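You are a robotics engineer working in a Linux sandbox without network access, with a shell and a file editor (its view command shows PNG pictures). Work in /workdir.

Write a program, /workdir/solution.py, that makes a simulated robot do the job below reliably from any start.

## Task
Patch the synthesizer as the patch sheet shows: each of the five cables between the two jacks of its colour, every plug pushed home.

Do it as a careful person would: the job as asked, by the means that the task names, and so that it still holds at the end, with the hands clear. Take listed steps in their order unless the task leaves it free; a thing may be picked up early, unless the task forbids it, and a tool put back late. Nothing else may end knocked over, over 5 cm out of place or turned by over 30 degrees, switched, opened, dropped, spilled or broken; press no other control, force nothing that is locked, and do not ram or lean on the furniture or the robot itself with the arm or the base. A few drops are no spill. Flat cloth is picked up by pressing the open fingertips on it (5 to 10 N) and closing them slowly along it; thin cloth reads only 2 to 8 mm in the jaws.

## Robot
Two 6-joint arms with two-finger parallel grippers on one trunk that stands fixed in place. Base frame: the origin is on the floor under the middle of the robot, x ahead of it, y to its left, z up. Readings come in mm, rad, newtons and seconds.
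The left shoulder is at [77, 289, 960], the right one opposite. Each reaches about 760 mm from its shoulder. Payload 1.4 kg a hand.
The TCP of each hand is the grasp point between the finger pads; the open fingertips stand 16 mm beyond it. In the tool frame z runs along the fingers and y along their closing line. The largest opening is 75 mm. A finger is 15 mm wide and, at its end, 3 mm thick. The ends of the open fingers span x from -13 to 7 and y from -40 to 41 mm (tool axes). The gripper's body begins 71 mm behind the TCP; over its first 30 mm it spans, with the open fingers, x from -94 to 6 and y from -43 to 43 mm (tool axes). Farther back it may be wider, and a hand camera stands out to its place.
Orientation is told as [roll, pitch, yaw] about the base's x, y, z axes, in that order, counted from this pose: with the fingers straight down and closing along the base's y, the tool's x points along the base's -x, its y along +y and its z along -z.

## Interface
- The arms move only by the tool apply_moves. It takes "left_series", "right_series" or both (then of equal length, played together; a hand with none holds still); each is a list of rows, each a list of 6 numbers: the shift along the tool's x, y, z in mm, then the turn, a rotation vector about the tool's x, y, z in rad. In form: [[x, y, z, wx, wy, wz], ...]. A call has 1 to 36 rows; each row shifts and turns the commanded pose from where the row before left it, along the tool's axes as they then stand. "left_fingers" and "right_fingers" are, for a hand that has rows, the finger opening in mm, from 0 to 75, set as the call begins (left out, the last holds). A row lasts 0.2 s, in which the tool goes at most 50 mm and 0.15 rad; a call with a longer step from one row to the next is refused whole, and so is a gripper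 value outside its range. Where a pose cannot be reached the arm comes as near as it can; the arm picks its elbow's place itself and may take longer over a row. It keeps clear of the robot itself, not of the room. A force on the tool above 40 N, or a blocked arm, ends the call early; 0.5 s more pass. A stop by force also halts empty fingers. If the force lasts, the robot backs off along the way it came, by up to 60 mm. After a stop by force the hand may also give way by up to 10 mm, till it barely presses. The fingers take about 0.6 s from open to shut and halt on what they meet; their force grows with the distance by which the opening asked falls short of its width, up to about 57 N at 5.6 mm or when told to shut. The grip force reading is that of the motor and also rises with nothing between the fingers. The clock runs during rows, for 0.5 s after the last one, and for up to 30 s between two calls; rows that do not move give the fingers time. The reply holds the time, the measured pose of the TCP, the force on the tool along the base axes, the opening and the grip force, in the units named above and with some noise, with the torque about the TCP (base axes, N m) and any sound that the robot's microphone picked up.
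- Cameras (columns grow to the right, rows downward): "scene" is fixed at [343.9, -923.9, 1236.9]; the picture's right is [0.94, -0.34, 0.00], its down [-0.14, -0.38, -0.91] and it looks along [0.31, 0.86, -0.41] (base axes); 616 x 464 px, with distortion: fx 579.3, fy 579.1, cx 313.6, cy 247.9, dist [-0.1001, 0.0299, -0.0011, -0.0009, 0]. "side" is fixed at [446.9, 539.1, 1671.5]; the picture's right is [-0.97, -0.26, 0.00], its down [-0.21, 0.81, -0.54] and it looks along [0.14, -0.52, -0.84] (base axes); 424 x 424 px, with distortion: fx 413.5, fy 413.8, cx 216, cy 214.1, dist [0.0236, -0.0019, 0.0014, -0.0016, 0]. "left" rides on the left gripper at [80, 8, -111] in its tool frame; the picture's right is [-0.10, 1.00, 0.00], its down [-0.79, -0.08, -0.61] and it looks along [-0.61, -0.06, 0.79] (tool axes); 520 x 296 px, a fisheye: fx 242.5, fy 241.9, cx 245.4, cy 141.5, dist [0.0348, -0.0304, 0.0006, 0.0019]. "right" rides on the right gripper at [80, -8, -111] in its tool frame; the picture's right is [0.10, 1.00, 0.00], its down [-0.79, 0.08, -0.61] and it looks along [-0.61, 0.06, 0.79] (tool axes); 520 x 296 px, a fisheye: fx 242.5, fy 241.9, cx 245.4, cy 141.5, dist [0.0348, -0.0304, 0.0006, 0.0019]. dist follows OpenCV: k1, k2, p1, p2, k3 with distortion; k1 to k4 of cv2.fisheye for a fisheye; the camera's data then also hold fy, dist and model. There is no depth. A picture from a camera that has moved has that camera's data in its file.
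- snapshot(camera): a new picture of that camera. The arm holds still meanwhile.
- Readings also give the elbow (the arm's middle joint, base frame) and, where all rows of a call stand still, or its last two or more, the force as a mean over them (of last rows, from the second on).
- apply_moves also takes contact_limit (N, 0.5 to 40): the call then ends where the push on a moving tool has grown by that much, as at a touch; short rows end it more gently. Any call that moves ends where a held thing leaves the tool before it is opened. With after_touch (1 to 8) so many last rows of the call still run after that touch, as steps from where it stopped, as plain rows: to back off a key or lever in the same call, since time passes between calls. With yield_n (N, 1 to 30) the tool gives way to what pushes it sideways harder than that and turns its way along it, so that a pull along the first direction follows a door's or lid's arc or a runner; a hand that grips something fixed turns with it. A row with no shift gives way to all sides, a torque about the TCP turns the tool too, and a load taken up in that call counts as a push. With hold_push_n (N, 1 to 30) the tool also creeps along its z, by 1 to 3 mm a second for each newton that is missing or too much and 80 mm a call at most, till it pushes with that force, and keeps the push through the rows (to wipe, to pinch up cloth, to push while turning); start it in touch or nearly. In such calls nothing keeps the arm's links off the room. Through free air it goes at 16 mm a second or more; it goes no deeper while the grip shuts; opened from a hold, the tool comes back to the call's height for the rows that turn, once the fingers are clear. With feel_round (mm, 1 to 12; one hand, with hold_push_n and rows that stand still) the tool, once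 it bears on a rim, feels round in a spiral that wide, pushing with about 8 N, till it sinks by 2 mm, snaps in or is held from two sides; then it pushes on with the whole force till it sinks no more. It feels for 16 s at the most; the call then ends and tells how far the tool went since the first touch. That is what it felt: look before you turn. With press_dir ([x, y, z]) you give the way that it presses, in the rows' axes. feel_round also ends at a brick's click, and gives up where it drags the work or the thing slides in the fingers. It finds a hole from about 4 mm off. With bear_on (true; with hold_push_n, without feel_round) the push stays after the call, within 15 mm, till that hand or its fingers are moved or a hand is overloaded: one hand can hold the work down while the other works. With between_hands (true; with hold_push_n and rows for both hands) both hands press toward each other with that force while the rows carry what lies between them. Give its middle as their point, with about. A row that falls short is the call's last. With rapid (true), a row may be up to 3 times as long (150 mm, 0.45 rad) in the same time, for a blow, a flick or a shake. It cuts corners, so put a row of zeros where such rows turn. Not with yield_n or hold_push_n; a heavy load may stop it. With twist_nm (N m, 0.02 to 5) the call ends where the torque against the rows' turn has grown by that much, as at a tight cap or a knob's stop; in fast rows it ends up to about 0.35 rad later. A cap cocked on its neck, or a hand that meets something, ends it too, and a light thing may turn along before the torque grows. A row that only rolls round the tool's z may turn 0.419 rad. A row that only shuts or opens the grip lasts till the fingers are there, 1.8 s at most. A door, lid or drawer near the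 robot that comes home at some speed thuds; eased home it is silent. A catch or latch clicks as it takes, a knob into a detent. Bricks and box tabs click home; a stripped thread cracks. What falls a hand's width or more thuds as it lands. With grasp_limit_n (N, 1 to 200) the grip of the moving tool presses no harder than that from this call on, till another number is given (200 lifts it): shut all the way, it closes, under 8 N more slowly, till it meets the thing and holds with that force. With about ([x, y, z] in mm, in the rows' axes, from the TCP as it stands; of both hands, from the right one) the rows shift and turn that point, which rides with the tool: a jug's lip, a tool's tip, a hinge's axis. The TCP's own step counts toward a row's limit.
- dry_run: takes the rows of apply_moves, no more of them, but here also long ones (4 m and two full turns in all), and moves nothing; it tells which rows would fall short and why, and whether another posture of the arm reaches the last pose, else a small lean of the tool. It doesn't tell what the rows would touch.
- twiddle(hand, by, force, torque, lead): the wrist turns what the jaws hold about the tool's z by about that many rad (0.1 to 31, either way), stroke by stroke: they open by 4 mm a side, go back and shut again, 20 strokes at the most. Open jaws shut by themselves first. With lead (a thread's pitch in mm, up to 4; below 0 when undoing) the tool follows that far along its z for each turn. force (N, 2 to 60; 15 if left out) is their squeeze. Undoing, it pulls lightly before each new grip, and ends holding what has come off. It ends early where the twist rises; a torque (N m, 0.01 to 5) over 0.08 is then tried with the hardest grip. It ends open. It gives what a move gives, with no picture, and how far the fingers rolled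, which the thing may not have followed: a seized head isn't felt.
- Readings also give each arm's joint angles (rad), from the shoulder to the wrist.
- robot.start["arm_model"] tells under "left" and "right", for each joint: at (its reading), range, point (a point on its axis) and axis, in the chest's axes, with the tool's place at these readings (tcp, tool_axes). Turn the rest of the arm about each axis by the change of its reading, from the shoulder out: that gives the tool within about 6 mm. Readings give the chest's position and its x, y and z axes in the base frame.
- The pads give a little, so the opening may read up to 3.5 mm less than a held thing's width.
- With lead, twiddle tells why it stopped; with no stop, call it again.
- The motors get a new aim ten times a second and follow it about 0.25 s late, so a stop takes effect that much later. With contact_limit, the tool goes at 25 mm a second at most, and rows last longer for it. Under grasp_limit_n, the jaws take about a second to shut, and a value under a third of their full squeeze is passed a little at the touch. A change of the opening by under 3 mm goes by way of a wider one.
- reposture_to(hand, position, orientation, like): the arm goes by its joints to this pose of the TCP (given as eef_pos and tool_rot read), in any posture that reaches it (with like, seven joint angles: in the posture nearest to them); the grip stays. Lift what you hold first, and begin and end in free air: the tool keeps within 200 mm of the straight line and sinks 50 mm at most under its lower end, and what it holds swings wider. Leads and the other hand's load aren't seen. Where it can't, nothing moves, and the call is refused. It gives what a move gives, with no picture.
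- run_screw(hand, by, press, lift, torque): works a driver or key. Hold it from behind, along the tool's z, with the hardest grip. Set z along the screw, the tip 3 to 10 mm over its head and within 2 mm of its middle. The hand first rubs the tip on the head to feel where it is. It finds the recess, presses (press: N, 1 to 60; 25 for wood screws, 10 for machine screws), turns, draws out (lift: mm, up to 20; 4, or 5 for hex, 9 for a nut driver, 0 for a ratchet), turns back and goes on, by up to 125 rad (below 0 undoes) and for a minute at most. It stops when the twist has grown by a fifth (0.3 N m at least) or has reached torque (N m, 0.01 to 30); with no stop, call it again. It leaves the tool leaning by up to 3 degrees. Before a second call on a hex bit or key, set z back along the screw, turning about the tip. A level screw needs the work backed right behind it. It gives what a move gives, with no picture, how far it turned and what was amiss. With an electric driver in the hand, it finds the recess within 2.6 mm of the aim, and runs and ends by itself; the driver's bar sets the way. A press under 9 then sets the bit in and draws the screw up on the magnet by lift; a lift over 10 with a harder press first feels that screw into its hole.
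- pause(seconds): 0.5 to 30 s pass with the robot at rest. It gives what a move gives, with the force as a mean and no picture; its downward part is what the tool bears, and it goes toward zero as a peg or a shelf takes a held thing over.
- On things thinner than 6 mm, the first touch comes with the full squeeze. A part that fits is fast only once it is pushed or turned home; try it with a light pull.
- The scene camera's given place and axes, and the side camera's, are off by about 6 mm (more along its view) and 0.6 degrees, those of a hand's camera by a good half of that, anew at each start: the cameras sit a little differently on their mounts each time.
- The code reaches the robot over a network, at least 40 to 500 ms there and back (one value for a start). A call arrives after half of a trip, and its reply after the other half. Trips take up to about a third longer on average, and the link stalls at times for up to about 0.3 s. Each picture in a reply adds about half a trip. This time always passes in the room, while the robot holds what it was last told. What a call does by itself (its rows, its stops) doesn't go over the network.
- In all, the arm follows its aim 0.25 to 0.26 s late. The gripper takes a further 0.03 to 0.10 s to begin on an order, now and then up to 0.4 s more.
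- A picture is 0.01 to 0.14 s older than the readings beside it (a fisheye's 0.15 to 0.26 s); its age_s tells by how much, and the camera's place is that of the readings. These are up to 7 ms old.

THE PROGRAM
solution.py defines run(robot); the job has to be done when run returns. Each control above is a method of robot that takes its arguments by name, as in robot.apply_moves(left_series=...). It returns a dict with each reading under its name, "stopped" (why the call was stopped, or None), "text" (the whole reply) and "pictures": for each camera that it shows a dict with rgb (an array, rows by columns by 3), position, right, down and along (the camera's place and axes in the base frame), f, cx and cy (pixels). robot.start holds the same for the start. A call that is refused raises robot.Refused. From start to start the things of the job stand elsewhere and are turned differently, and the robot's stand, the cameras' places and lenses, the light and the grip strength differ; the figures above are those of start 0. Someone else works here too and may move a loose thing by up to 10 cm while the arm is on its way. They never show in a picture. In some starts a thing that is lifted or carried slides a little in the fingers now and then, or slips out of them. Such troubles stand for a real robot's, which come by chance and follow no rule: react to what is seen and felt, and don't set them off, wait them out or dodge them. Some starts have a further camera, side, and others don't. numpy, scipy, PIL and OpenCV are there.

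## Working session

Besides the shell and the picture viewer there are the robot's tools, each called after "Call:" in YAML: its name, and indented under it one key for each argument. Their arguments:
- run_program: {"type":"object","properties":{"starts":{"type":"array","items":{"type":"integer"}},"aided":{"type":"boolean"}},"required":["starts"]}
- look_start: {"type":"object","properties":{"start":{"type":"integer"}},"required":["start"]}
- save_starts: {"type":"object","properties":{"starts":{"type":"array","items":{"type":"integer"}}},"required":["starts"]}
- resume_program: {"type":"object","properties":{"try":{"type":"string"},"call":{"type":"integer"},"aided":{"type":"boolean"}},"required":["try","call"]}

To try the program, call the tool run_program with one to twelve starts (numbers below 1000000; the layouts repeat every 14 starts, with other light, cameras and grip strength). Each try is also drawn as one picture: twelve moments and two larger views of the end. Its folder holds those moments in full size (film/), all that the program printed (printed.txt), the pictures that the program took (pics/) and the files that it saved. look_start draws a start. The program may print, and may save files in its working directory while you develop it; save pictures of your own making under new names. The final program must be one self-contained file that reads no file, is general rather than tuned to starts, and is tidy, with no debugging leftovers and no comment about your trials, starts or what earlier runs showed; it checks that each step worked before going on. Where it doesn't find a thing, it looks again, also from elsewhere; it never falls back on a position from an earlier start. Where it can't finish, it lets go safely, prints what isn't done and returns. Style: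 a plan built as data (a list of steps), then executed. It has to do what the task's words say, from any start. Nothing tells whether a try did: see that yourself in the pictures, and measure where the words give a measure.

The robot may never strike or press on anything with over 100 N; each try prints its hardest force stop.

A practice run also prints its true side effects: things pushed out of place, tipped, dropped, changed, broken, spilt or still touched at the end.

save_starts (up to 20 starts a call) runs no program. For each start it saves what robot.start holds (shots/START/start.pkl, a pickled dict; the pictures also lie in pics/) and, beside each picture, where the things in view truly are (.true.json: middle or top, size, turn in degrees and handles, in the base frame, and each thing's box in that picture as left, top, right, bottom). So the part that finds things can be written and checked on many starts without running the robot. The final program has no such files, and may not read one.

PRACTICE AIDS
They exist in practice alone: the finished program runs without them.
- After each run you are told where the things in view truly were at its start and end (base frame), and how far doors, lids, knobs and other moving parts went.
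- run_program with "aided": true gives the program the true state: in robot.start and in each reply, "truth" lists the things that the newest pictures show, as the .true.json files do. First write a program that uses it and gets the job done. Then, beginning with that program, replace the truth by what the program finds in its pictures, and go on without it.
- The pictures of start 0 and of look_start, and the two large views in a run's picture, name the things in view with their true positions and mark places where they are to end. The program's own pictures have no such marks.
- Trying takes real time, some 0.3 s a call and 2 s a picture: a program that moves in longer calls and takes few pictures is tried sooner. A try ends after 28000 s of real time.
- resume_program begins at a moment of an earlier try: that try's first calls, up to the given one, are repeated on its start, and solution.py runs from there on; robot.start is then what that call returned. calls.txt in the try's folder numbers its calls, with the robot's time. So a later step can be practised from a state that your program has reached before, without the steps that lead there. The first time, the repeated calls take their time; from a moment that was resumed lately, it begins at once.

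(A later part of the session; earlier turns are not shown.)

View /workdir/dev/m.png

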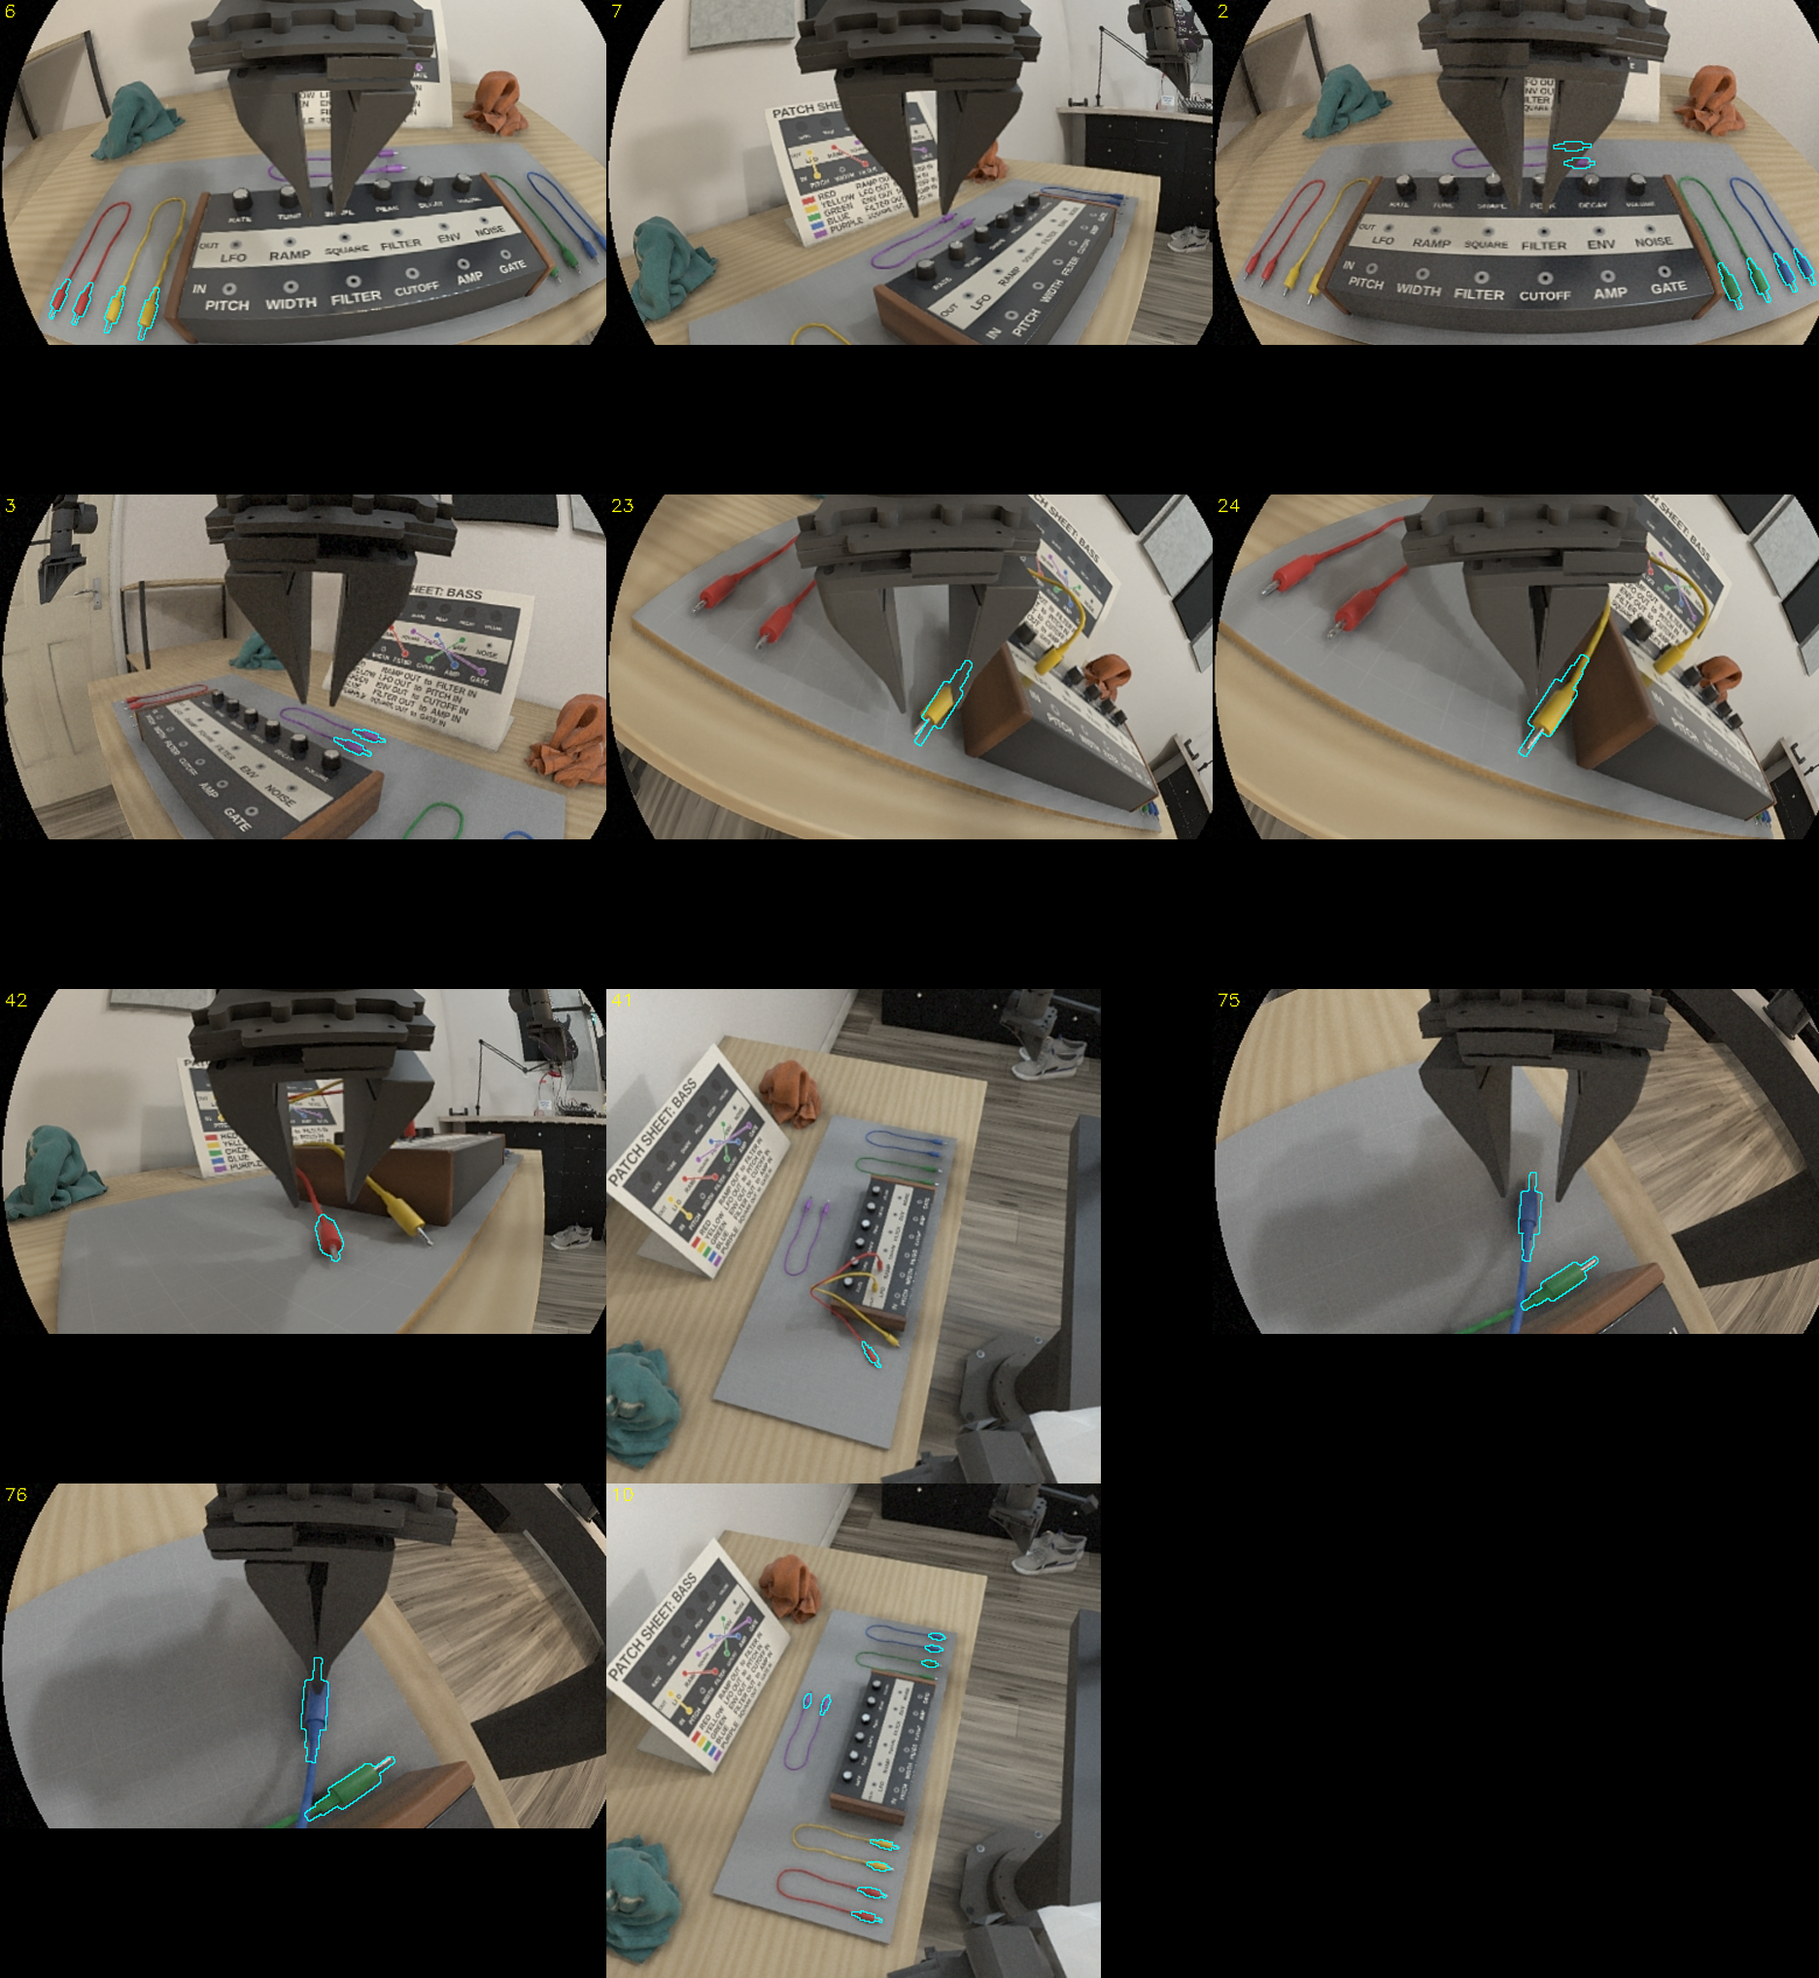

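```bash
cd /workdir; grep -E "  (left|right) t=|mouth|BLIND" runs/008_start0/log.txt | awk '/mouth/{c=11} c>0{print;c--}' | cut -c1-125 | head -50; grep -E "  (left|right) t=" runs/008_start0/log.txt | grep -B2 "fingers': 0.0" | grep -v "^--" | cut -c1-140 | sed -n '1,40p' | grep -B1 "w=1[01]\.\|w=9"
```

```text
mouth yaw -0.7052363060744021
  left t=58.0 rows=21 at=[513.7 111.3 874.4] err=[-1.3  0.3  2. ] F=[0.5 0.  0.4] w=10.6 {} None 
  right t=63.6 rows=22 at=[497.1 -69.8 893.3] err=[ 0.6 -0.7  0.9] F=[-3.1 -0.9  0.2] w=0.0 {'right_fingers': 0.0} None 
  left t=65.0 rows=4 at=[513.6 111.8 839.5] err=[-1.5  0.8  0. ] F=[-1.1  0.5  1. ] w=10.6 {} None 
  left t=66.1 rows=3 at=[513.2 112.1 833.3] err=[-1.8  1.1 -0.2] F=[-0.5  0.9  1.3] w=10.6 {} None 
  left t=67.3 rows=3 at=[515.6 110.7 835.2] err=[-0.9  0.6  1.6] F=[-0.4  0.4  1. ] w=10.6 {} None 
  left t=68.5 rows=3 at=[514.7 110.7 831.6] err=[-1.3  0.3 -0.6] F=[-0.6 -0.2  0.3] w=10.6 {} None 
   BLIND ERROR [ 0.6 -0.   0. ]
  left t=70.3 rows=3 at=[514.7 111.4 829.6] err=[-0.4  0.5  0.2] F=[-0.1  0.4  0.7] w=10.6 {} None 
  left t=85.0 rows=10 at=[511.6 112.4 812.2] err=[ -3.7   1.6 -18.1] F=[-2.1  1.4  8.3] w=10.6 {'hold_push_n': 15, 'press_dir
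  left t=88.6 rows=4 at=[511.3 111.6 813.1] err=[-0.3 -0.8  0.9] F=[-1.2  0.3  1.5] w=21.6 {'left_fingers': 22.0} None 
mouth yaw -0.7052363060744021
  left t=149.5 rows=22 at=[513.3  64.  871.4] err=[-2.4  1.1 -4.3] F=[-0.3 -0.1  1.3] w=10.6 {} None 
  right t=154.8 rows=20 at=[556.9 -58.1 896.1] err=[ 1.1 -1.   3.8] F=[-3.4 -1.7 -0.5] w=0.0 {'right_fingers': 0.0} None 
  left t=156.2 rows=4 at=[512.4  65.2 838.6] err=[-3.2  2.3 -4.1] F=[0.2 0.  0.9] w=10.6 {} None 
  left t=157.3 rows=3 at=[513.2  64.5 835.1] err=[-2.5  1.5 -1.6] F=[-3.   1.   3.8] w=10.6 {} None 
  left t=158.5 rows=3 at=[514.3  64.6 835.2] err=[-3.4  2.9 -2.9] F=[-5.2  2.   4.7] w=10.6 {} None 
  left t=159.7 rows=3 at=[515.2  64.1 835.1] err=[-3.6  3.8 -4.2] F=[-4.1  2.   4. ] w=10.6 {} None 
   BLIND ERROR [ 1.1  1.2 -5. ]
  left t=162.1 rows=3 at=[515.2  64.1 833.8] err=[-0.4  1.2  1.2] F=[-3.5  0.3  7.1] w=10.6 {} None 
  left t=163.2 rows=3 at=[516.9  63.2 833.5] err=[1.  1.2 1.7] F=[-6.6  2.   7.8] w=10.6 {} None 
  left t=164.4 rows=3 at=[517.   63.1 833.4] err=[2.1 1.3 2.3] F=[-4.5  1.2  7.8] w=10.6 {} None 
mouth yaw -0.7052363060744021
  right t=243.6 rows=24 at=[516.  -81.5 882. ] err=[ 2.  -0.5  6.4] F=[0.6 0.6 0.6] w=10.6 {} None 
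  left t=249.3 rows=22 at=[524.4  39.2 892.5] err=[ 0.1  0.4 -0. ] F=[-3.5  1.4  0. ] w=0.0 {'left_fingers': 0.0} None 
  right t=250.7 rows=4 at=[514.6 -81.9 846.6] err=[ 0.7 -0.9  3.9] F=[0.5 1.  0.9] w=10.6 {} None 
  right t=251.8 rows=3 at=[514.8 -82.3 839.4] err=[ 0.9 -1.3  2.8] F=[-1.3 -0.6  1.1] w=10.6 {} None 
  right t=253.0 rows=3 at=[514.3 -81.3 837.3] err=[ 1.  -1.6  2.8] F=[-0.5 -1.2  0.5] w=10.6 {} None 
  right t=254.2 rows=3 at=[514.5 -81.1 836.3] err=[ 1.4 -1.9  2.1] F=[ 1.8 -0.2  0.3] w=10.6 {} None 
   BLIND ERROR [ 5.5 -0.3  0. ]
  right t=256.8 rows=3 at=[515.8 -82.5 835.6] err=[ 1.8 -1.4  3. ] F=[-0.1 -0.7 -0.3] w=10.6 {} None 
  right t=257.9 rows=3 at=[514.2 -81.  833.1] err=[ 1.7 -1.4  2.7] F=[0.5 0.6 0.9] w=10.6 {} None 
  right t=275.3 rows=10 at=[504.8 -87.4 825.9] err=[-8.5 -8.6 -5.1] F=[1.4 1.2 6.9] w=10.6 {'hold_push_n': 15, 'press_dir': [
mouth yaw -0.7052363060744021
  right t=318.3 rows=23 at=[508.  -32.2 870.7] err=[-5.9  0.6 -1.8] F=[-0.3 -0.5  0.8] w=10.8 {} None 
  left t=323.1 rows=17 at=[585.   55.6 889.3] err=[ 0.2 -1.2 -3.2] F=[-1.6  0.2  0.5] w=0.0 {'left_fingers': 0.0} None 
  right t=324.4 rows=4 at=[507.4 -31.3 835.8] err=[-6.5  1.6 -3.7] F=[-0.5  0.2  1.3] w=10.8 {} None 
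  right t=325.6 rows=3 at=[507.2 -31.3 829.5] err=[-6.8  1.6 -4.1] F=[-0.8 -0.7  0.9] w=10.8 {} None 
  right t=326.8 rows=3 at=[512.5 -34.  831.7] err=[-6.6  0.6 -4.6] F=[ 0.5  0.2 -0.7] w=10.8 {} None 
  right t=327.9 rows=3 at=[513.3 -34.2 833.1] err=[-7.  -0.  -4.5] F=[-0.1  0.9 -1.4] w=10.8 {} None 
   BLIND ERROR [-0.8  2.1  7. ]
  right t=330.0 rows=3 at=[508.5 -32.6 826.8] err=[-5.4  0.4 -2.7] F=[ 0.1 -1.2  0.9] w=10.8 {} None 
  right t=331.1 rows=3 at=[512.1 -33.  829.2] err=[-6.2  0.6 -2.2] F=[-1.3 -1.1  0.4] w=10.8 {} None 
  right t=332.3 rows=3 at=[514.2 -32.7 829.7] err=[-5.7  1.1 -1.8] F=[-1.4 -1.   1.2] w=10.8 {} None 
mouth yaw -0.7052363060744021
  right t=413.4 rows=27 at=[514.8  15.7 870.8] err=[-0.1  0.9 -5. ] F=[ 0.4 -0.7  0.7] w=10.3 {} None 
  left t=418.2 rows=17 at=[584.2  73.7 888. ] err=[-1.1 -1.2 -4.5] F=[-2.6  1.2 -0.2] w=0.0 {'left_fingers': 0.0} None 
  right t=419.6 rows=4 at=[514.1  13.9 838.4] err=[-0.7 -1.  -4.3] F=[ 0.6 -0.2  0.3] w=10.2 {} None 
  right t=420.7 rows=3 at=[513.6  13.7 832.6] err=[-1.2 -1.1 -4.2] F=[-0.3  0.5  0.5] w=10.2 {} None 
  right t=421.9 rows=3 at=[515.   15.8 834.6] err=[-1.   0.3 -5.6] F=[-0.2  0.2 -0.4] w=10.2 {} None 
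  left t=48.7 rows=5 at=[483.5 255.3 762.9] err=[0.3 0.9 2.9] F=[ 1.2 -0.7  3.8] w=26.2 {} None 
  left t=50.9 rows=5 at=[483.2 255.2 762.7] err=[-0.   0.8  2.7] F=[-3.1 -0.1  2.4] w=10.6 {'left_fingers': 0.0} None 
  left t=52.6 rows=3 at=[484.6 256.1 791.5] err=[ 1.3 -0.9 -1.4] F=[ 3.3  0.1 -1.7] w=10.6 {} None 
  left t=58.0 rows=21 at=[513.7 111.3 874.4] err=[-1.3  0.3  2. ] F=[0.5 0.  0.4] w=10.6 {} None 
--
  left t=127.6 rows=5 at=[485.5 349.7 758.7] err=[-3.9  0.6 -0.3] F=[ 1.  -0.5  4.3] w=26.0 {} None 
  left t=129.4 rows=5 at=[485.3 349.3 759. ] err=[-4.1  0.2 -0. ] F=[ 0.1 -0.8  4.8] w=10.6 {'left_fingers': 0.0} None 
--
  left t=141.2 rows=8 at=[487.4 331.9 760.3] err=[-3.6  1.9  1.5] F=[-2.5 -0.3  4.9] w=17.6 {} None 
  left t=143.1 rows=5 at=[487.8 333.5 761.3] err=[-3.2  3.5  2.5] F=[-2.   1.   4.3] w=10.6 {'left_fingers': 0.0} None 
  left t=144.3 rows=3 at=[487.7 330.3 788.1] err=[-3.3  0.3 -3.7] F=[ 3.5 -0.8 -0.7] w=10.6 {} None 
  left t=149.5 rows=22 at=[513.3  64.  871.4] err=[-2.4  1.1 -4.3] F=[-0.3 -0.1  1.3] w=10.6 {} None 
--
  left t=192.5 rows=5 at=[493.4 239.5 759.3] err=[ 0.5 -0.1  1.3] F=[-0.8  0.5  4.6] w=26.5 {} None 
  left t=194.2 rows=5 at=[495.3 239.7 759.3] err=[2.4 0.1 1.3] F=[-1.2  1.2  2.9] w=10.6 {'left_fingers': 0.0} None 
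--
  right t=220.0 rows=5 at=[ 472.2 -270.9  765.4] err=[ 0.1 -1.2  6.3] F=[-0.6 -0.2  0.9] w=26.0 {} None 
  right t=221.8 rows=5 at=[ 472.1 -270.9  764.4] err=[-0.  -1.2  5.3] F=[-0.1 -0.2  1.3] w=10.0 {'right_fingers': 0.0} None 
--
  right t=234.1 rows=7 at=[ 447.6 -288.   762.8] err=[ 1.7 -0.6  3.9] F=[-3.5  1.1  1.4] w=17.0 {} None 
  right t=236.3 rows=5 at=[ 447.4 -288.   762.8] err=[ 1.5 -0.5  4. ] F=[0.7 0.4 1.3] w=10.6 {'right_fingers': 0.0} None 
  right t=237.5 rows=3 at=[ 446.  -287.7  794. ] err=[ 0.1 -0.3  2.2] F=[ 1.5 -0.7 -0.7] w=10.6 {} None 
  right t=243.6 rows=24 at=[516.  -81.5 882. ] err=[ 2.  -0.5  6.4] F=[0.6 0.6 0.6] w=10.6 {} None 
--
  right t=309.1 rows=5 at=[ 466.3 -363.   759. ] err=[-4.   1.5 -0.3] F=[ 0.8 -0.2  4.5] w=26.5 {} None 
  right t=310.9 rows=5 at=[ 465.9 -363.7  759.2] err=[-4.4  0.8 -0.1] F=[ 0.  -0.5  4.2] w=10.7 {'right_fingers': 0.0} None 
  right t=312.5 rows=3 at=[ 466.3 -363.5  786.7] err=[-4.   1.  -5.5] F=[ 1.  -0.1 -0.3] w=10.7 {} None 
  right t=318.3 rows=23 at=[508.  -32.2 870.7] err=[-5.9  0.6 -1.8] F=[-0.3 -0.5  0.8] w=10.8 {} None 
```

```bash
cd /workdir; ls; ls src dev runs; wc -l src/*.py dev/*.py; cat src/a_geo.py src/b_cam.py
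```

```text
dev
pics
runs
shots
solution.py
src
start0
dev:
base.py
build.py
cal.pkl
colours.py
crop.py
devhooks.py
exp1.py
exp2.py
exp3.py
face0.png
face2.png
face5.png
kin.py
lib.py
m.png
m0.png
m1.png
m2.png
m3.png
m5.png
mock.py
mont.py
offline.py
poses.pkl
reg.py
show.py
t1.py
t10.py
t2.py
t3.py
t4.py
t5.py
t6.py
t7.py
t8.py
t9.py
truth.py

runs:
002_start0
003_start0
004_start0
004_start2
004_start5
005_start0
006_start0
007_start0
008_start0

src:
a_geo.py
b_cam.py
c_arm.py
d_world.py
e_sight.py
f_plan.py
  149 src/a_geo.py
  259 src/b_cam.py
  121 src/c_arm.py
  263 src/d_world.py
  208 src/e_sight.py
  158 src/f_plan.py
  123 dev/base.py
   10 dev/build.py
   17 dev/colours.py
   11 dev/crop.py
   27 dev/devhooks.py
    9 dev/exp1.py
   43 dev/exp2.py
   74 dev/exp3.py
   26 dev/kin.py
    5 dev/lib.py
   41 dev/mock.py
   12 dev/mont.py
   28 dev/offline.py
   85 dev/reg.py
   16 dev/show.py
   12 dev/t1.py
    5 dev/t10.py
   12 dev/t2.py
   17 dev/t3.py
   17 dev/t4.py
   38 dev/t5.py
   27 dev/t6.py
   22 dev/t7.py
   21 dev/t8.py
   25 dev/t9.py
   24 dev/truth.py
 1905 total
"""Patch the synthesizer as its patch sheet shows.

Lengths are mm and angles rad, unless a name or comment says degrees. The panel frame has its origin on the
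panel in the middle of the OUT row; x points to the knobs, y to the left, z up.
"""
import itertools

import cv2
import numpy as np
from scipy import ndimage
from scipy.optimize import least_squares
from scipy.spatial.transform import Rotation

HANDS = ("left", "right")
UP = np.array([0., 0., 1.])
DOWN_POSE = np.diag([-1., 1., -1.])
rad = np.radians


class Trouble(Exception):
    """A step did not work."""


# ---------------------------------------------------------------- geometry

def unit(v):
    v = np.asarray(v, float)
    return v / np.maximum(np.linalg.norm(v, axis=-1, keepdims=True), 1e-12)


def norm(v):
    return np.linalg.norm(v, axis=-1)


def rot(v):
    angle = np.sqrt(v[0] ** 2 + v[1] ** 2 + v[2] ** 2)
    if angle < 1e-12:
        return np.eye(3)
    k = np.array([[0, -v[2], v[1]], [v[2], 0, -v[0]], [-v[1], v[0], 0]]) / angle
    return np.eye(3) + np.sin(angle) * k + (1 - np.cos(angle)) * k @ k


def rotvec(R):
    return Rotation.from_matrix(R).as_rotvec()


def wrap(angle):
    return (angle + np.pi) % (2 * np.pi) - np.pi


def heading(angle):
    return np.array([np.cos(angle), np.sin(angle), 0.])


def azimuth(v):
    return np.arctan2(v[1], v[0])


class Pose:
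    """A rigid transform."""

    def __init__(self, p=(0, 0, 0), R=None):
        self.p = np.array(p, float)
        self.R = np.eye(3) if R is None else R

    def __matmul__(self, other):
        if isinstance(other, Pose):
            return Pose(self.p + self.R @ other.p, self.R @ other.R)
        return np.asarray(other, float) @ self.R.T + self.p

    def inv(self):
        return Pose(-self.p @ self.R, self.R.T)

    def shifted(self, by):
        return Pose(self.p + by, self.R)

    def nudged(self, d):
        """Shifted by d[:3] and turned about its own origin by d[3:], both in the parent's axes."""
        return Pose(self.p + d[:3], rot(d[3:]) @ self.R)

    def minus(self, other):
        return np.r_[self.p - other.p, rotvec(self.R @ other.R.T)]


def tool_axes(yaw, tilt):
    """Fingers closing level, turned to the heading yaw and tilted from straight down toward it."""
    return rot([0, 0, yaw]) @ rot([0, -tilt, 0]) @ DOWN_POSE


# ---------------------------------------------------------------- arm kinematics

SHOULDER = {"left": np.array([60., 300., 960.]), "right": np.array([60., -300., 960.])}
JOINT_RANGE = np.array([[-2.58, 2.58], [-1.535, 2.059], [0.035, 3.054],
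                        [-1.535, 1.535], [-1.535, 1.535], [-2.059, 2.059]])
UPPER_ARM, FOREARM, WRIST_LINK, WRIST_TO_TCP = 264., np.array([-60., 0., 245.]), 74., np.array([44., 0., 166.3])


def forward(hand, q):
    """The tool's pose, and the places of shoulder, elbow, wrist pitch joint and wrist centre."""
    A = rot([0, 0, q[0]])
    points = [SHOULDER[hand] + A @ [20, 0, 0]]
    for angle, link in zip(q[1:4], ([0, 0, UPPER_ARM], FOREARM, [0, 0, WRIST_LINK])):
        A = A @ rot([0, angle, 0])
        points.append(points[-1] + A @ link)
    A = A @ rot([-q[4], 0, 0]) @ rot([0, 0, q[5]])
    return Pose(points[-1] + A @ WRIST_TO_TCP, A), np.array(points)


def inverse(hand, pose):
    """Joint angles for a pose (None if too far) and the reach that is left over."""
    wrist = pose.p - pose.R @ WRIST_TO_TCP - SHOULDER[hand]
    swing = azimuth(wrist)
    out, side, z = heading(swing), heading(swing + np.pi / 2), pose.R[:, 2]
    link = unit(z - side * (z @ side))
    joint = wrist - WRIST_LINK * link
    r, h = joint @ out - 20, joint[2]
    span, a, b = np.hypot(r, h), UPPER_ARM, norm(FOREARM)
    if not 60 < span < a + b:
        return None, a + b - span
    lift = np.arctan2(r, h) - np.arccos((a * a + span * span - b * b) / (2 * a * span))
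    elbow = np.pi - np.arccos((a * a + b * b - span * span) / (2 * a * b)) + np.arctan2(-FOREARM[0], FOREARM[2])
    x0 = np.cross(side, link)
    roll = np.arctan2(pose.R[:, 0] @ np.cross(z, x0), pose.R[:, 0] @ x0)
    pitch = wrap(np.arctan2(link @ out, link[2]) - lift - elbow)
    return np.array([swing, lift, elbow, pitch, np.arcsin(np.clip(z @ side, -1, 1)), roll]), a + b - span


def within_range(q, margin):
    return q is not None and bool(np.all((q > JOINT_RANGE[:, 0] + margin) & (q < JOINT_RANGE[:, 1] - margin)))


# Sections of a finger: z, x from, x to, thickness (tool axes).
FINGER = ((16, -5, 6, 3), (-25, -43, 7, 14), (-52, -72, 7, 26), (-54, -94, 7, 28), (-70, -94, 7, 28))


def finger_corners(side, opening):
    return np.array([[[x, side * (opening / 2 + y), z] for x in (x0, x1) for y in (0, thick)]
                     for z, x0, x1, thick in FINGER], float)



def inside_hand(points, opening, margin):
    """Which points (tool frame) lie in the fingers or the gripper's body."""
    x, y, z = np.moveaxis(points, -1, 0)
    levels, backs, fronts, thick = np.array(FINGER[::-1], float).T
    inner = np.where(z > levels[0], opening / 2 - margin, -1)
    return ((z < levels[-1] + margin) & (z > -200) & (x < np.interp(z, levels, fronts) + margin)
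            & (x > np.interp(z, levels, backs) - 1.4 * margin)
            & (abs(y) > inner) & (abs(y) < opening / 2 + np.interp(z, levels, thick) + margin))

# ---------------------------------------------------------------- cameras

# Hue and its tolerance (degrees), and the least saturation, of each cable.
COLOURS = {"red": (0, 10, .45), "yellow": (47, 9, .53), "green": (131, 26, .28),
           "blue": (221, 16, .36), "purple": (281, 24, .28)}


class View:
    """A picture with its lens and its pose in the base frame (axes: right, down, along)."""

    def __init__(self, name, data):
        self.name, self.rgb = name, np.ascontiguousarray(data["rgb"])
        u, _, vt = np.linalg.svd(np.array([data["right"], data["down"], data["along"]], float).T)
        self.given = self.pose = Pose(data["position"], u @ vt)
        self.f = np.array([data["f"], data.get("fy", data["f"])], float)
        self.c = np.array([data["cx"], data["cy"]], float)
        self.k = np.r_[np.array(data.get("dist", []), float), np.zeros(5)]
        self.fisheye = data.get("model") == "fisheye"
        self.size = np.array(self.rgb.shape[1::-1])
        self.colours, self.registered, self.doubt = {}, False, 2.
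        self.clear = np.ones(self.rgb.shape[:2], np.uint8)
        if self.fisheye:
            pixels = np.stack(np.meshgrid(*map(np.arange, self.size)), -1)
            self.clear[norm((pixels - self.c) / self.f) > 1.07] = 0

    def colour(self, name):
        """How clearly each pixel has this cable's colour, from 0 to 1."""
        if name not in self.colours:
            hue, tolerance, least = COLOURS[name]
            smooth = cv2.GaussianBlur(self.rgb.astype(np.float32) / 255, (0, 0), 0.6)
            h, s, v = cv2.split(cv2.cvtColor(smooth, cv2.COLOR_RGB2HSV))
            off = abs((h - hue + 180) % 360 - 180) / tolerance
            self.colours[name] = (np.clip(2.5 - 2 * off, 0, 1) * np.clip(.5 + (s - least) / .16, 0, 1)
                                  * np.clip(s * v / .04 - .7, 0, 1))
        return self.colours[name]

    def cable_pixels(self):
        return (sum(self.colour(name) for name in COLOURS) > .4).astype(np.uint8)

    def lens(self, q):
        k = self.k
        if self.fisheye:
            r = np.hypot(q[..., 0], q[..., 1])
            t = np.arctan2(r, q[..., 2])
            s = np.minimum(t * t, 2.)
            scale = t * (1 + s * (k[0] + s * (k[1] + s * (k[2] + s * k[3])))) / np.maximum(r, 1e-9)
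            return q[..., :2] * scale[..., None] * self.f + self.c
        depth = np.maximum(q[..., 2], 1e-3)
        x, y = q[..., 0] / depth, q[..., 1] / depth
        s = np.minimum(x * x + y * y, 1.2)
        m = 1 + s * (k[0] + s * (k[1] + s * k[4]))
        return np.stack([x * m + 2 * k[2] * x * y + k[3] * (s + 2 * x * x),
                         y * m + k[2] * (s + 2 * y * y) + 2 * k[3] * x * y], -1) * self.f + self.c

    def project(self, points, pose=None):
        return self.lens((pose or self.pose).inv() @ points)

    def rays(self, pixels):
        pixels = np.asarray(pixels, float)
        n = (pixels - self.c) / self.f
        for _ in range(10):
            if self.fisheye:
                t = norm(n)[..., None]
                q = np.concatenate([n * np.sinc(t / np.pi), np.cos(t)], -1)
            else:
                q = np.concatenate([n, np.ones_like(n[..., :1])], -1)
            n = n + (pixels - self.lens(q)) / self.f
        return unit(q) @ self.pose.R.T

    def on_level(self, pixels, z):
        rays = self.rays(pixels)
        return self.pose.p + rays * ((z - self.pose.p[2]) / np.minimum(rays[..., 2], -1e-3))[..., None]

    def sample(self, image, pixels):
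        """The image's values at these pixels, zero outside it."""
        shape = pixels.shape[:-1]
        uv = np.clip(pixels, -99, 9999).astype(np.float32).reshape(-1, shape[-1], 2)
        return cv2.remap(image, uv[..., 0], uv[..., 1], cv2.INTER_LINEAR).reshape(shape + image.shape[2:])

    def hide(self, points, margin):
        """Mark what lies behind the hull of these points as not to be used."""
        local = self.pose.inv() @ np.reshape(points, (-1, 3))
        local = local[local[:, 2] > 0.15 * norm(local)]
        if len(local) > 2:
            hull = cv2.convexHull(np.round(np.clip(self.lens(local), -3000, 3000)).astype(np.int32))
            cv2.fillConvexPoly(self.clear, hull, 0)
            cv2.polylines(self.clear, [hull], True, 0, 2 * margin + 1)

    def hide_hand(self, tool, opening, margin):
        for side in (-1, 1):
            corners = finger_corners(side, opening)
            for i in range(len(corners) - 1):
                self.hide(tool @ corners[i:i + 2], margin)
        self.hide(tool @ list(itertools.product((-94, 7), (-64, 0, 64), (-60, -100))), margin)


def pose_jacobian(view, pose, points):
    """Pixels of the points and their derivatives by Pose.nudged."""
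    pixels = view.project(points, pose)
    steps = np.diag([.01, .01, .01, 1e-5, 1e-5, 1e-5])
    return pixels, np.stack([(view.project(points, pose.nudged(s)) - pixels) / s.sum() for s in steps], -1)


# ---------------------------------------------------------------- the synthesizer's panel

PITCH, COLUMNS, ROW_X = 48., 6, {"OUT": 0., "IN": -46.}
PANEL_HEIGHT = 50.
STRIP = (-25., 16., 156.)
FACE_X, FACE_Y, FACE_RES = (-72., 42.), (-162., 162.), 0.5


def jack_place(jack):
    row, column = jack
    return np.array([ROW_X[row], PITCH * ((COLUMNS - 1) / 2 - column), 0.])


def plane_grid(x_range, y_range, res, z=0.):
    x, y = np.meshgrid(np.arange(*x_range, res) + res / 2, np.arange(*y_range, res) + res / 2, indexing="ij")
    return np.stack([x, y, np.full_like(x, z)], -1)


def masked_correlation(image, seen, patch, least=0.5):
    """Normalised correlation of a patch with an image of which only some pixels count."""
    def slide(a, b):
        return cv2.matchTemplate(a.astype(np.float32), b.astype(np.float32), cv2.TM_CCORR)
    ones, patch = np.ones_like(patch), patch - patch.mean()
    image = (image - (image * seen).sum() / max(seen.sum(), 1)) * seen
    n = np.maximum(slide(seen, ones), 1)
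    si, sp = slide(image, ones), slide(seen, patch)
    spread_i = np.maximum(slide(image * image, ones) - si * si / n, 0) + 1e-4 * n
    spread_p = np.maximum(slide(seen, patch * patch) - sp * sp / n, 0) + 2e-3 * n
    score = (slide(image, patch) - si * sp / n) / np.sqrt(spread_i * spread_p)
    return np.where(n > least * patch.size, score, -1), n / patch.size


def peak(score):
    """The highest score with its place to a fraction of a cell; None if it lies on the border."""
    i, j = np.unravel_index(score.argmax(), score.shape)
    if not (0 < i < score.shape[0] - 1 and 0 < j < score.shape[1] - 1) or score[i - 1:i + 2, j - 1:j + 2].min() < -.9:
        return None
    s = score[i - 1:i + 2, j - 1:j + 2].astype(float)
    slope = np.array([s[2, 1] - s[0, 1], s[1, 2] - s[1, 0]]) / 2
    cross = (s[2, 2] + s[0, 0] - s[0, 2] - s[2, 0]) / 4
    curve = np.array([[s[2, 1] + s[0, 1] - 2 * s[1, 1], cross], [cross, s[1, 2] + s[1, 0] - 2 * s[1, 1]]])
    return s[1, 1], np.array([i, j]) + np.clip(-np.linalg.solve(curve - 1e-6 * np.eye(2), slope), -1, 1)


class Face:
    """The panel's printed face: drawn from its measures at first, then learnt from pictures."""

    def __init__(self):
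        grid = plane_grid(FACE_X, FACE_Y, FACE_RES)
        x, y = grid[..., 0], grid[..., 1]
        self.look = np.where((x > STRIP[0]) & (x < STRIP[1]) & (abs(y) < STRIP[2]), .9, .2).astype(np.float32)
        self.patches = []
        for row, column in itertools.product(ROW_X, range(COLUMNS)):
            jack = jack_place((row, column))
            r = norm(grid - jack)
            self.look[r < 5.2] = .58
            self.look[r < 2.1] = .05
            self.look[(abs(x - jack[0] + 14.5) < 3.5) & (abs(y - jack[1]) < 15)] = .55
            self.patches.append((jack + [6, 0, 0], 14, 14) if row == "OUT" else (jack, 9, 14))
        self.total, self.weight = 1e-3 * self.look, np.full_like(self.look, 1e-3)
        self.learnt = False

    @staticmethod
    def rectified(view, pose, margin, res):
        """The picture's brightness on the panel's plane, and where that is free of hands and cables."""
        grid = plane_grid((FACE_X[0] - margin, FACE_X[1] + margin), (FACE_Y[0] - margin, FACE_Y[1] + margin), res)
        pixels = view.project(grid, pose)
        free = view.clear * (cv2.dilate(view.cable_pixels(), np.ones((3, 3))) == 0)
        grey = view.rgb.astype(np.float32).mean(-1) / 255
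        return view.sample(grey, pixels), (view.sample(free.astype(np.float32), pixels) > .99).astype(np.float32)

    def search(self, view, pose, margin, turns, scales, res=2.):
        """The best match of the whole face when the camera is shifted, turned and scaled about the panel."""
        patch = cv2.resize(self.look, None, fx=FACE_RES / res, fy=FACE_RES / res, interpolation=cv2.INTER_AREA)
        best = (-1, pose)
        for turn, scale in itertools.product(turns, scales):
            tried = Pose(R=rot([0, 0, turn])) @ Pose(pose.p * scale, pose.R)
            score, share = masked_correlation(*self.rectified(view, tried, margin, res), patch, 0.4)
            score = score * share ** 0.25
            i, j = np.unravel_index(score.argmax(), score.shape)
            if score[i, j] > best[0]:
                best = (score[i, j], tried.shifted([margin - i * res, margin - j * res, 0]))
        return best

    def matches(self, view, pose, margin, res):
        """Points of the face and the pixels at which their surroundings are found."""
        grey, seen = self.rectified(view, pose, margin, res)
        look = cv2.resize(self.look, None, fx=FACE_RES / res, fy=FACE_RES / res, interpolation=cv2.INTER_AREA)
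        look = cv2.GaussianBlur(look, (0, 0), 0.7 / res)
        m, points, found = round(2 * margin / res), [], []
        for centre, half_x, half_y in self.patches:
            i0, i1 = (round((centre[0] + s * half_x - FACE_X[0]) / res) for s in (-1, 1))
            j0, j1 = (round((centre[1] + s * half_y - FACE_Y[0]) / res) for s in (-1, 1))
            window = np.s_[i0:i1 + m, j0:j1 + m]
            best = peak(masked_correlation(grey[window], seen[window], look[i0:i1, j0:j1], 0.6)[0])
            if best and best[0] > 0.6:
                points.append(centre)
                found.append(centre + np.r_[best[1] * res - margin, 0])
        return np.reshape(points, (-1, 3)), view.project(np.reshape(found, (-1, 3)), pose)

    def register(self, view, guess, spread, margins=(12, 6, 3, 3)):
        """The camera's pose in the panel frame, its information matrix and the points that agree; or None."""
        prior = np.diag(np.repeat(spread, 3) ** -2.)
        pose, rng = guess, np.random.default_rng(0)
        for margin in margins:
            points, found = self.matches(view, pose, margin, 1. if margin > 4 else FACE_RES)
            if len(points) < 4:
                return None
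            pixels, J = pose_jacobian(view, pose, points)

            def step(weights):
                info = np.einsum("n,nki,nkj->ij", weights, J, J)
                pull = np.einsum("n,nki,nk->i", weights, J, found - pixels) - prior @ pose.minus(guess)
                return np.linalg.solve(info + prior, pull), info

            def agreement(d, tolerance):
                return 1 / (1 + (norm(found - pixels - J @ d) / tolerance) ** 2) ** 2

            tolerance = max(0.9, margin / 4)
            trials = [step(10. * (rng.permutation(len(points)) < 3))[0] for _ in range(60)]
            d = max(trials, key=lambda t: agreement(t, tolerance).sum())
            for _ in range(5):
                d, info = step(10 * agreement(d, tolerance))
                pose = pose.nudged(d)
                pixels, J = pose_jacobian(view, pose, points)
                d = np.zeros(6)
        good = points[norm(found - pixels) < 0.9]
        return (pose, info, good) if len(good) >= max(5, 0.5 * len(points)) else None

    def learn(self, view, pose):
        """Take over the labels from a registered picture, the more the finer it shows them."""
        grey, seen = self.rectified(view, pose, 0, FACE_RES)
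        grid = plane_grid(FACE_X, FACE_Y, FACE_RES)
        x = grid[..., 0]
        levels = []
        for rows in (((x > 8) & (x < 13)) | (abs(x + 7.5) < 1), (abs(x + 33) < 4) | (abs(x - 22) < 2)):
            counted = seen * rows * (abs(grid[..., 1]) < 150)
            share = ndimage.gaussian_filter1d(counted.sum(0), 20) + 1e-6
            levels.append(ndimage.gaussian_filter1d((grey * counted).sum(0), 20) / share)
            seen = seen * (share > 2)
        light, dark = levels
        grey = .2 + .7 * (grey - dark) / np.maximum(light - dark, .05)
        weight = seen * (light - dark > .1) * (pose.p[2] / norm(grid - pose.p) ** 2 * 250) ** 4
        self.total, self.weight = self.total + weight * np.clip(grey, 0, 1.1), self.weight + weight
        self.look = (self.total / self.weight).astype(np.float32)
        if not self.learnt:
            self.learnt = True
            for column in range(COLUMNS):
                y = jack_place(("OUT", column))[1]
                self.patches += [(np.array([x, y + side * 11, 0]), half, 12)
                                 for x, half in ((-19, 11), (-61, 8)) for side in (-1, 1)]
                self.patches.append((np.array([24, y, 0]), 13, 20))
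            self.patches += [(np.array([0, 146, 0]), 9, 14), (np.array([-46, 144, 0]), 8, 12),
                             (np.array([12, -150, 0]), 10, 10), (np.array([-22, -150, 0]), 10, 10)]
```

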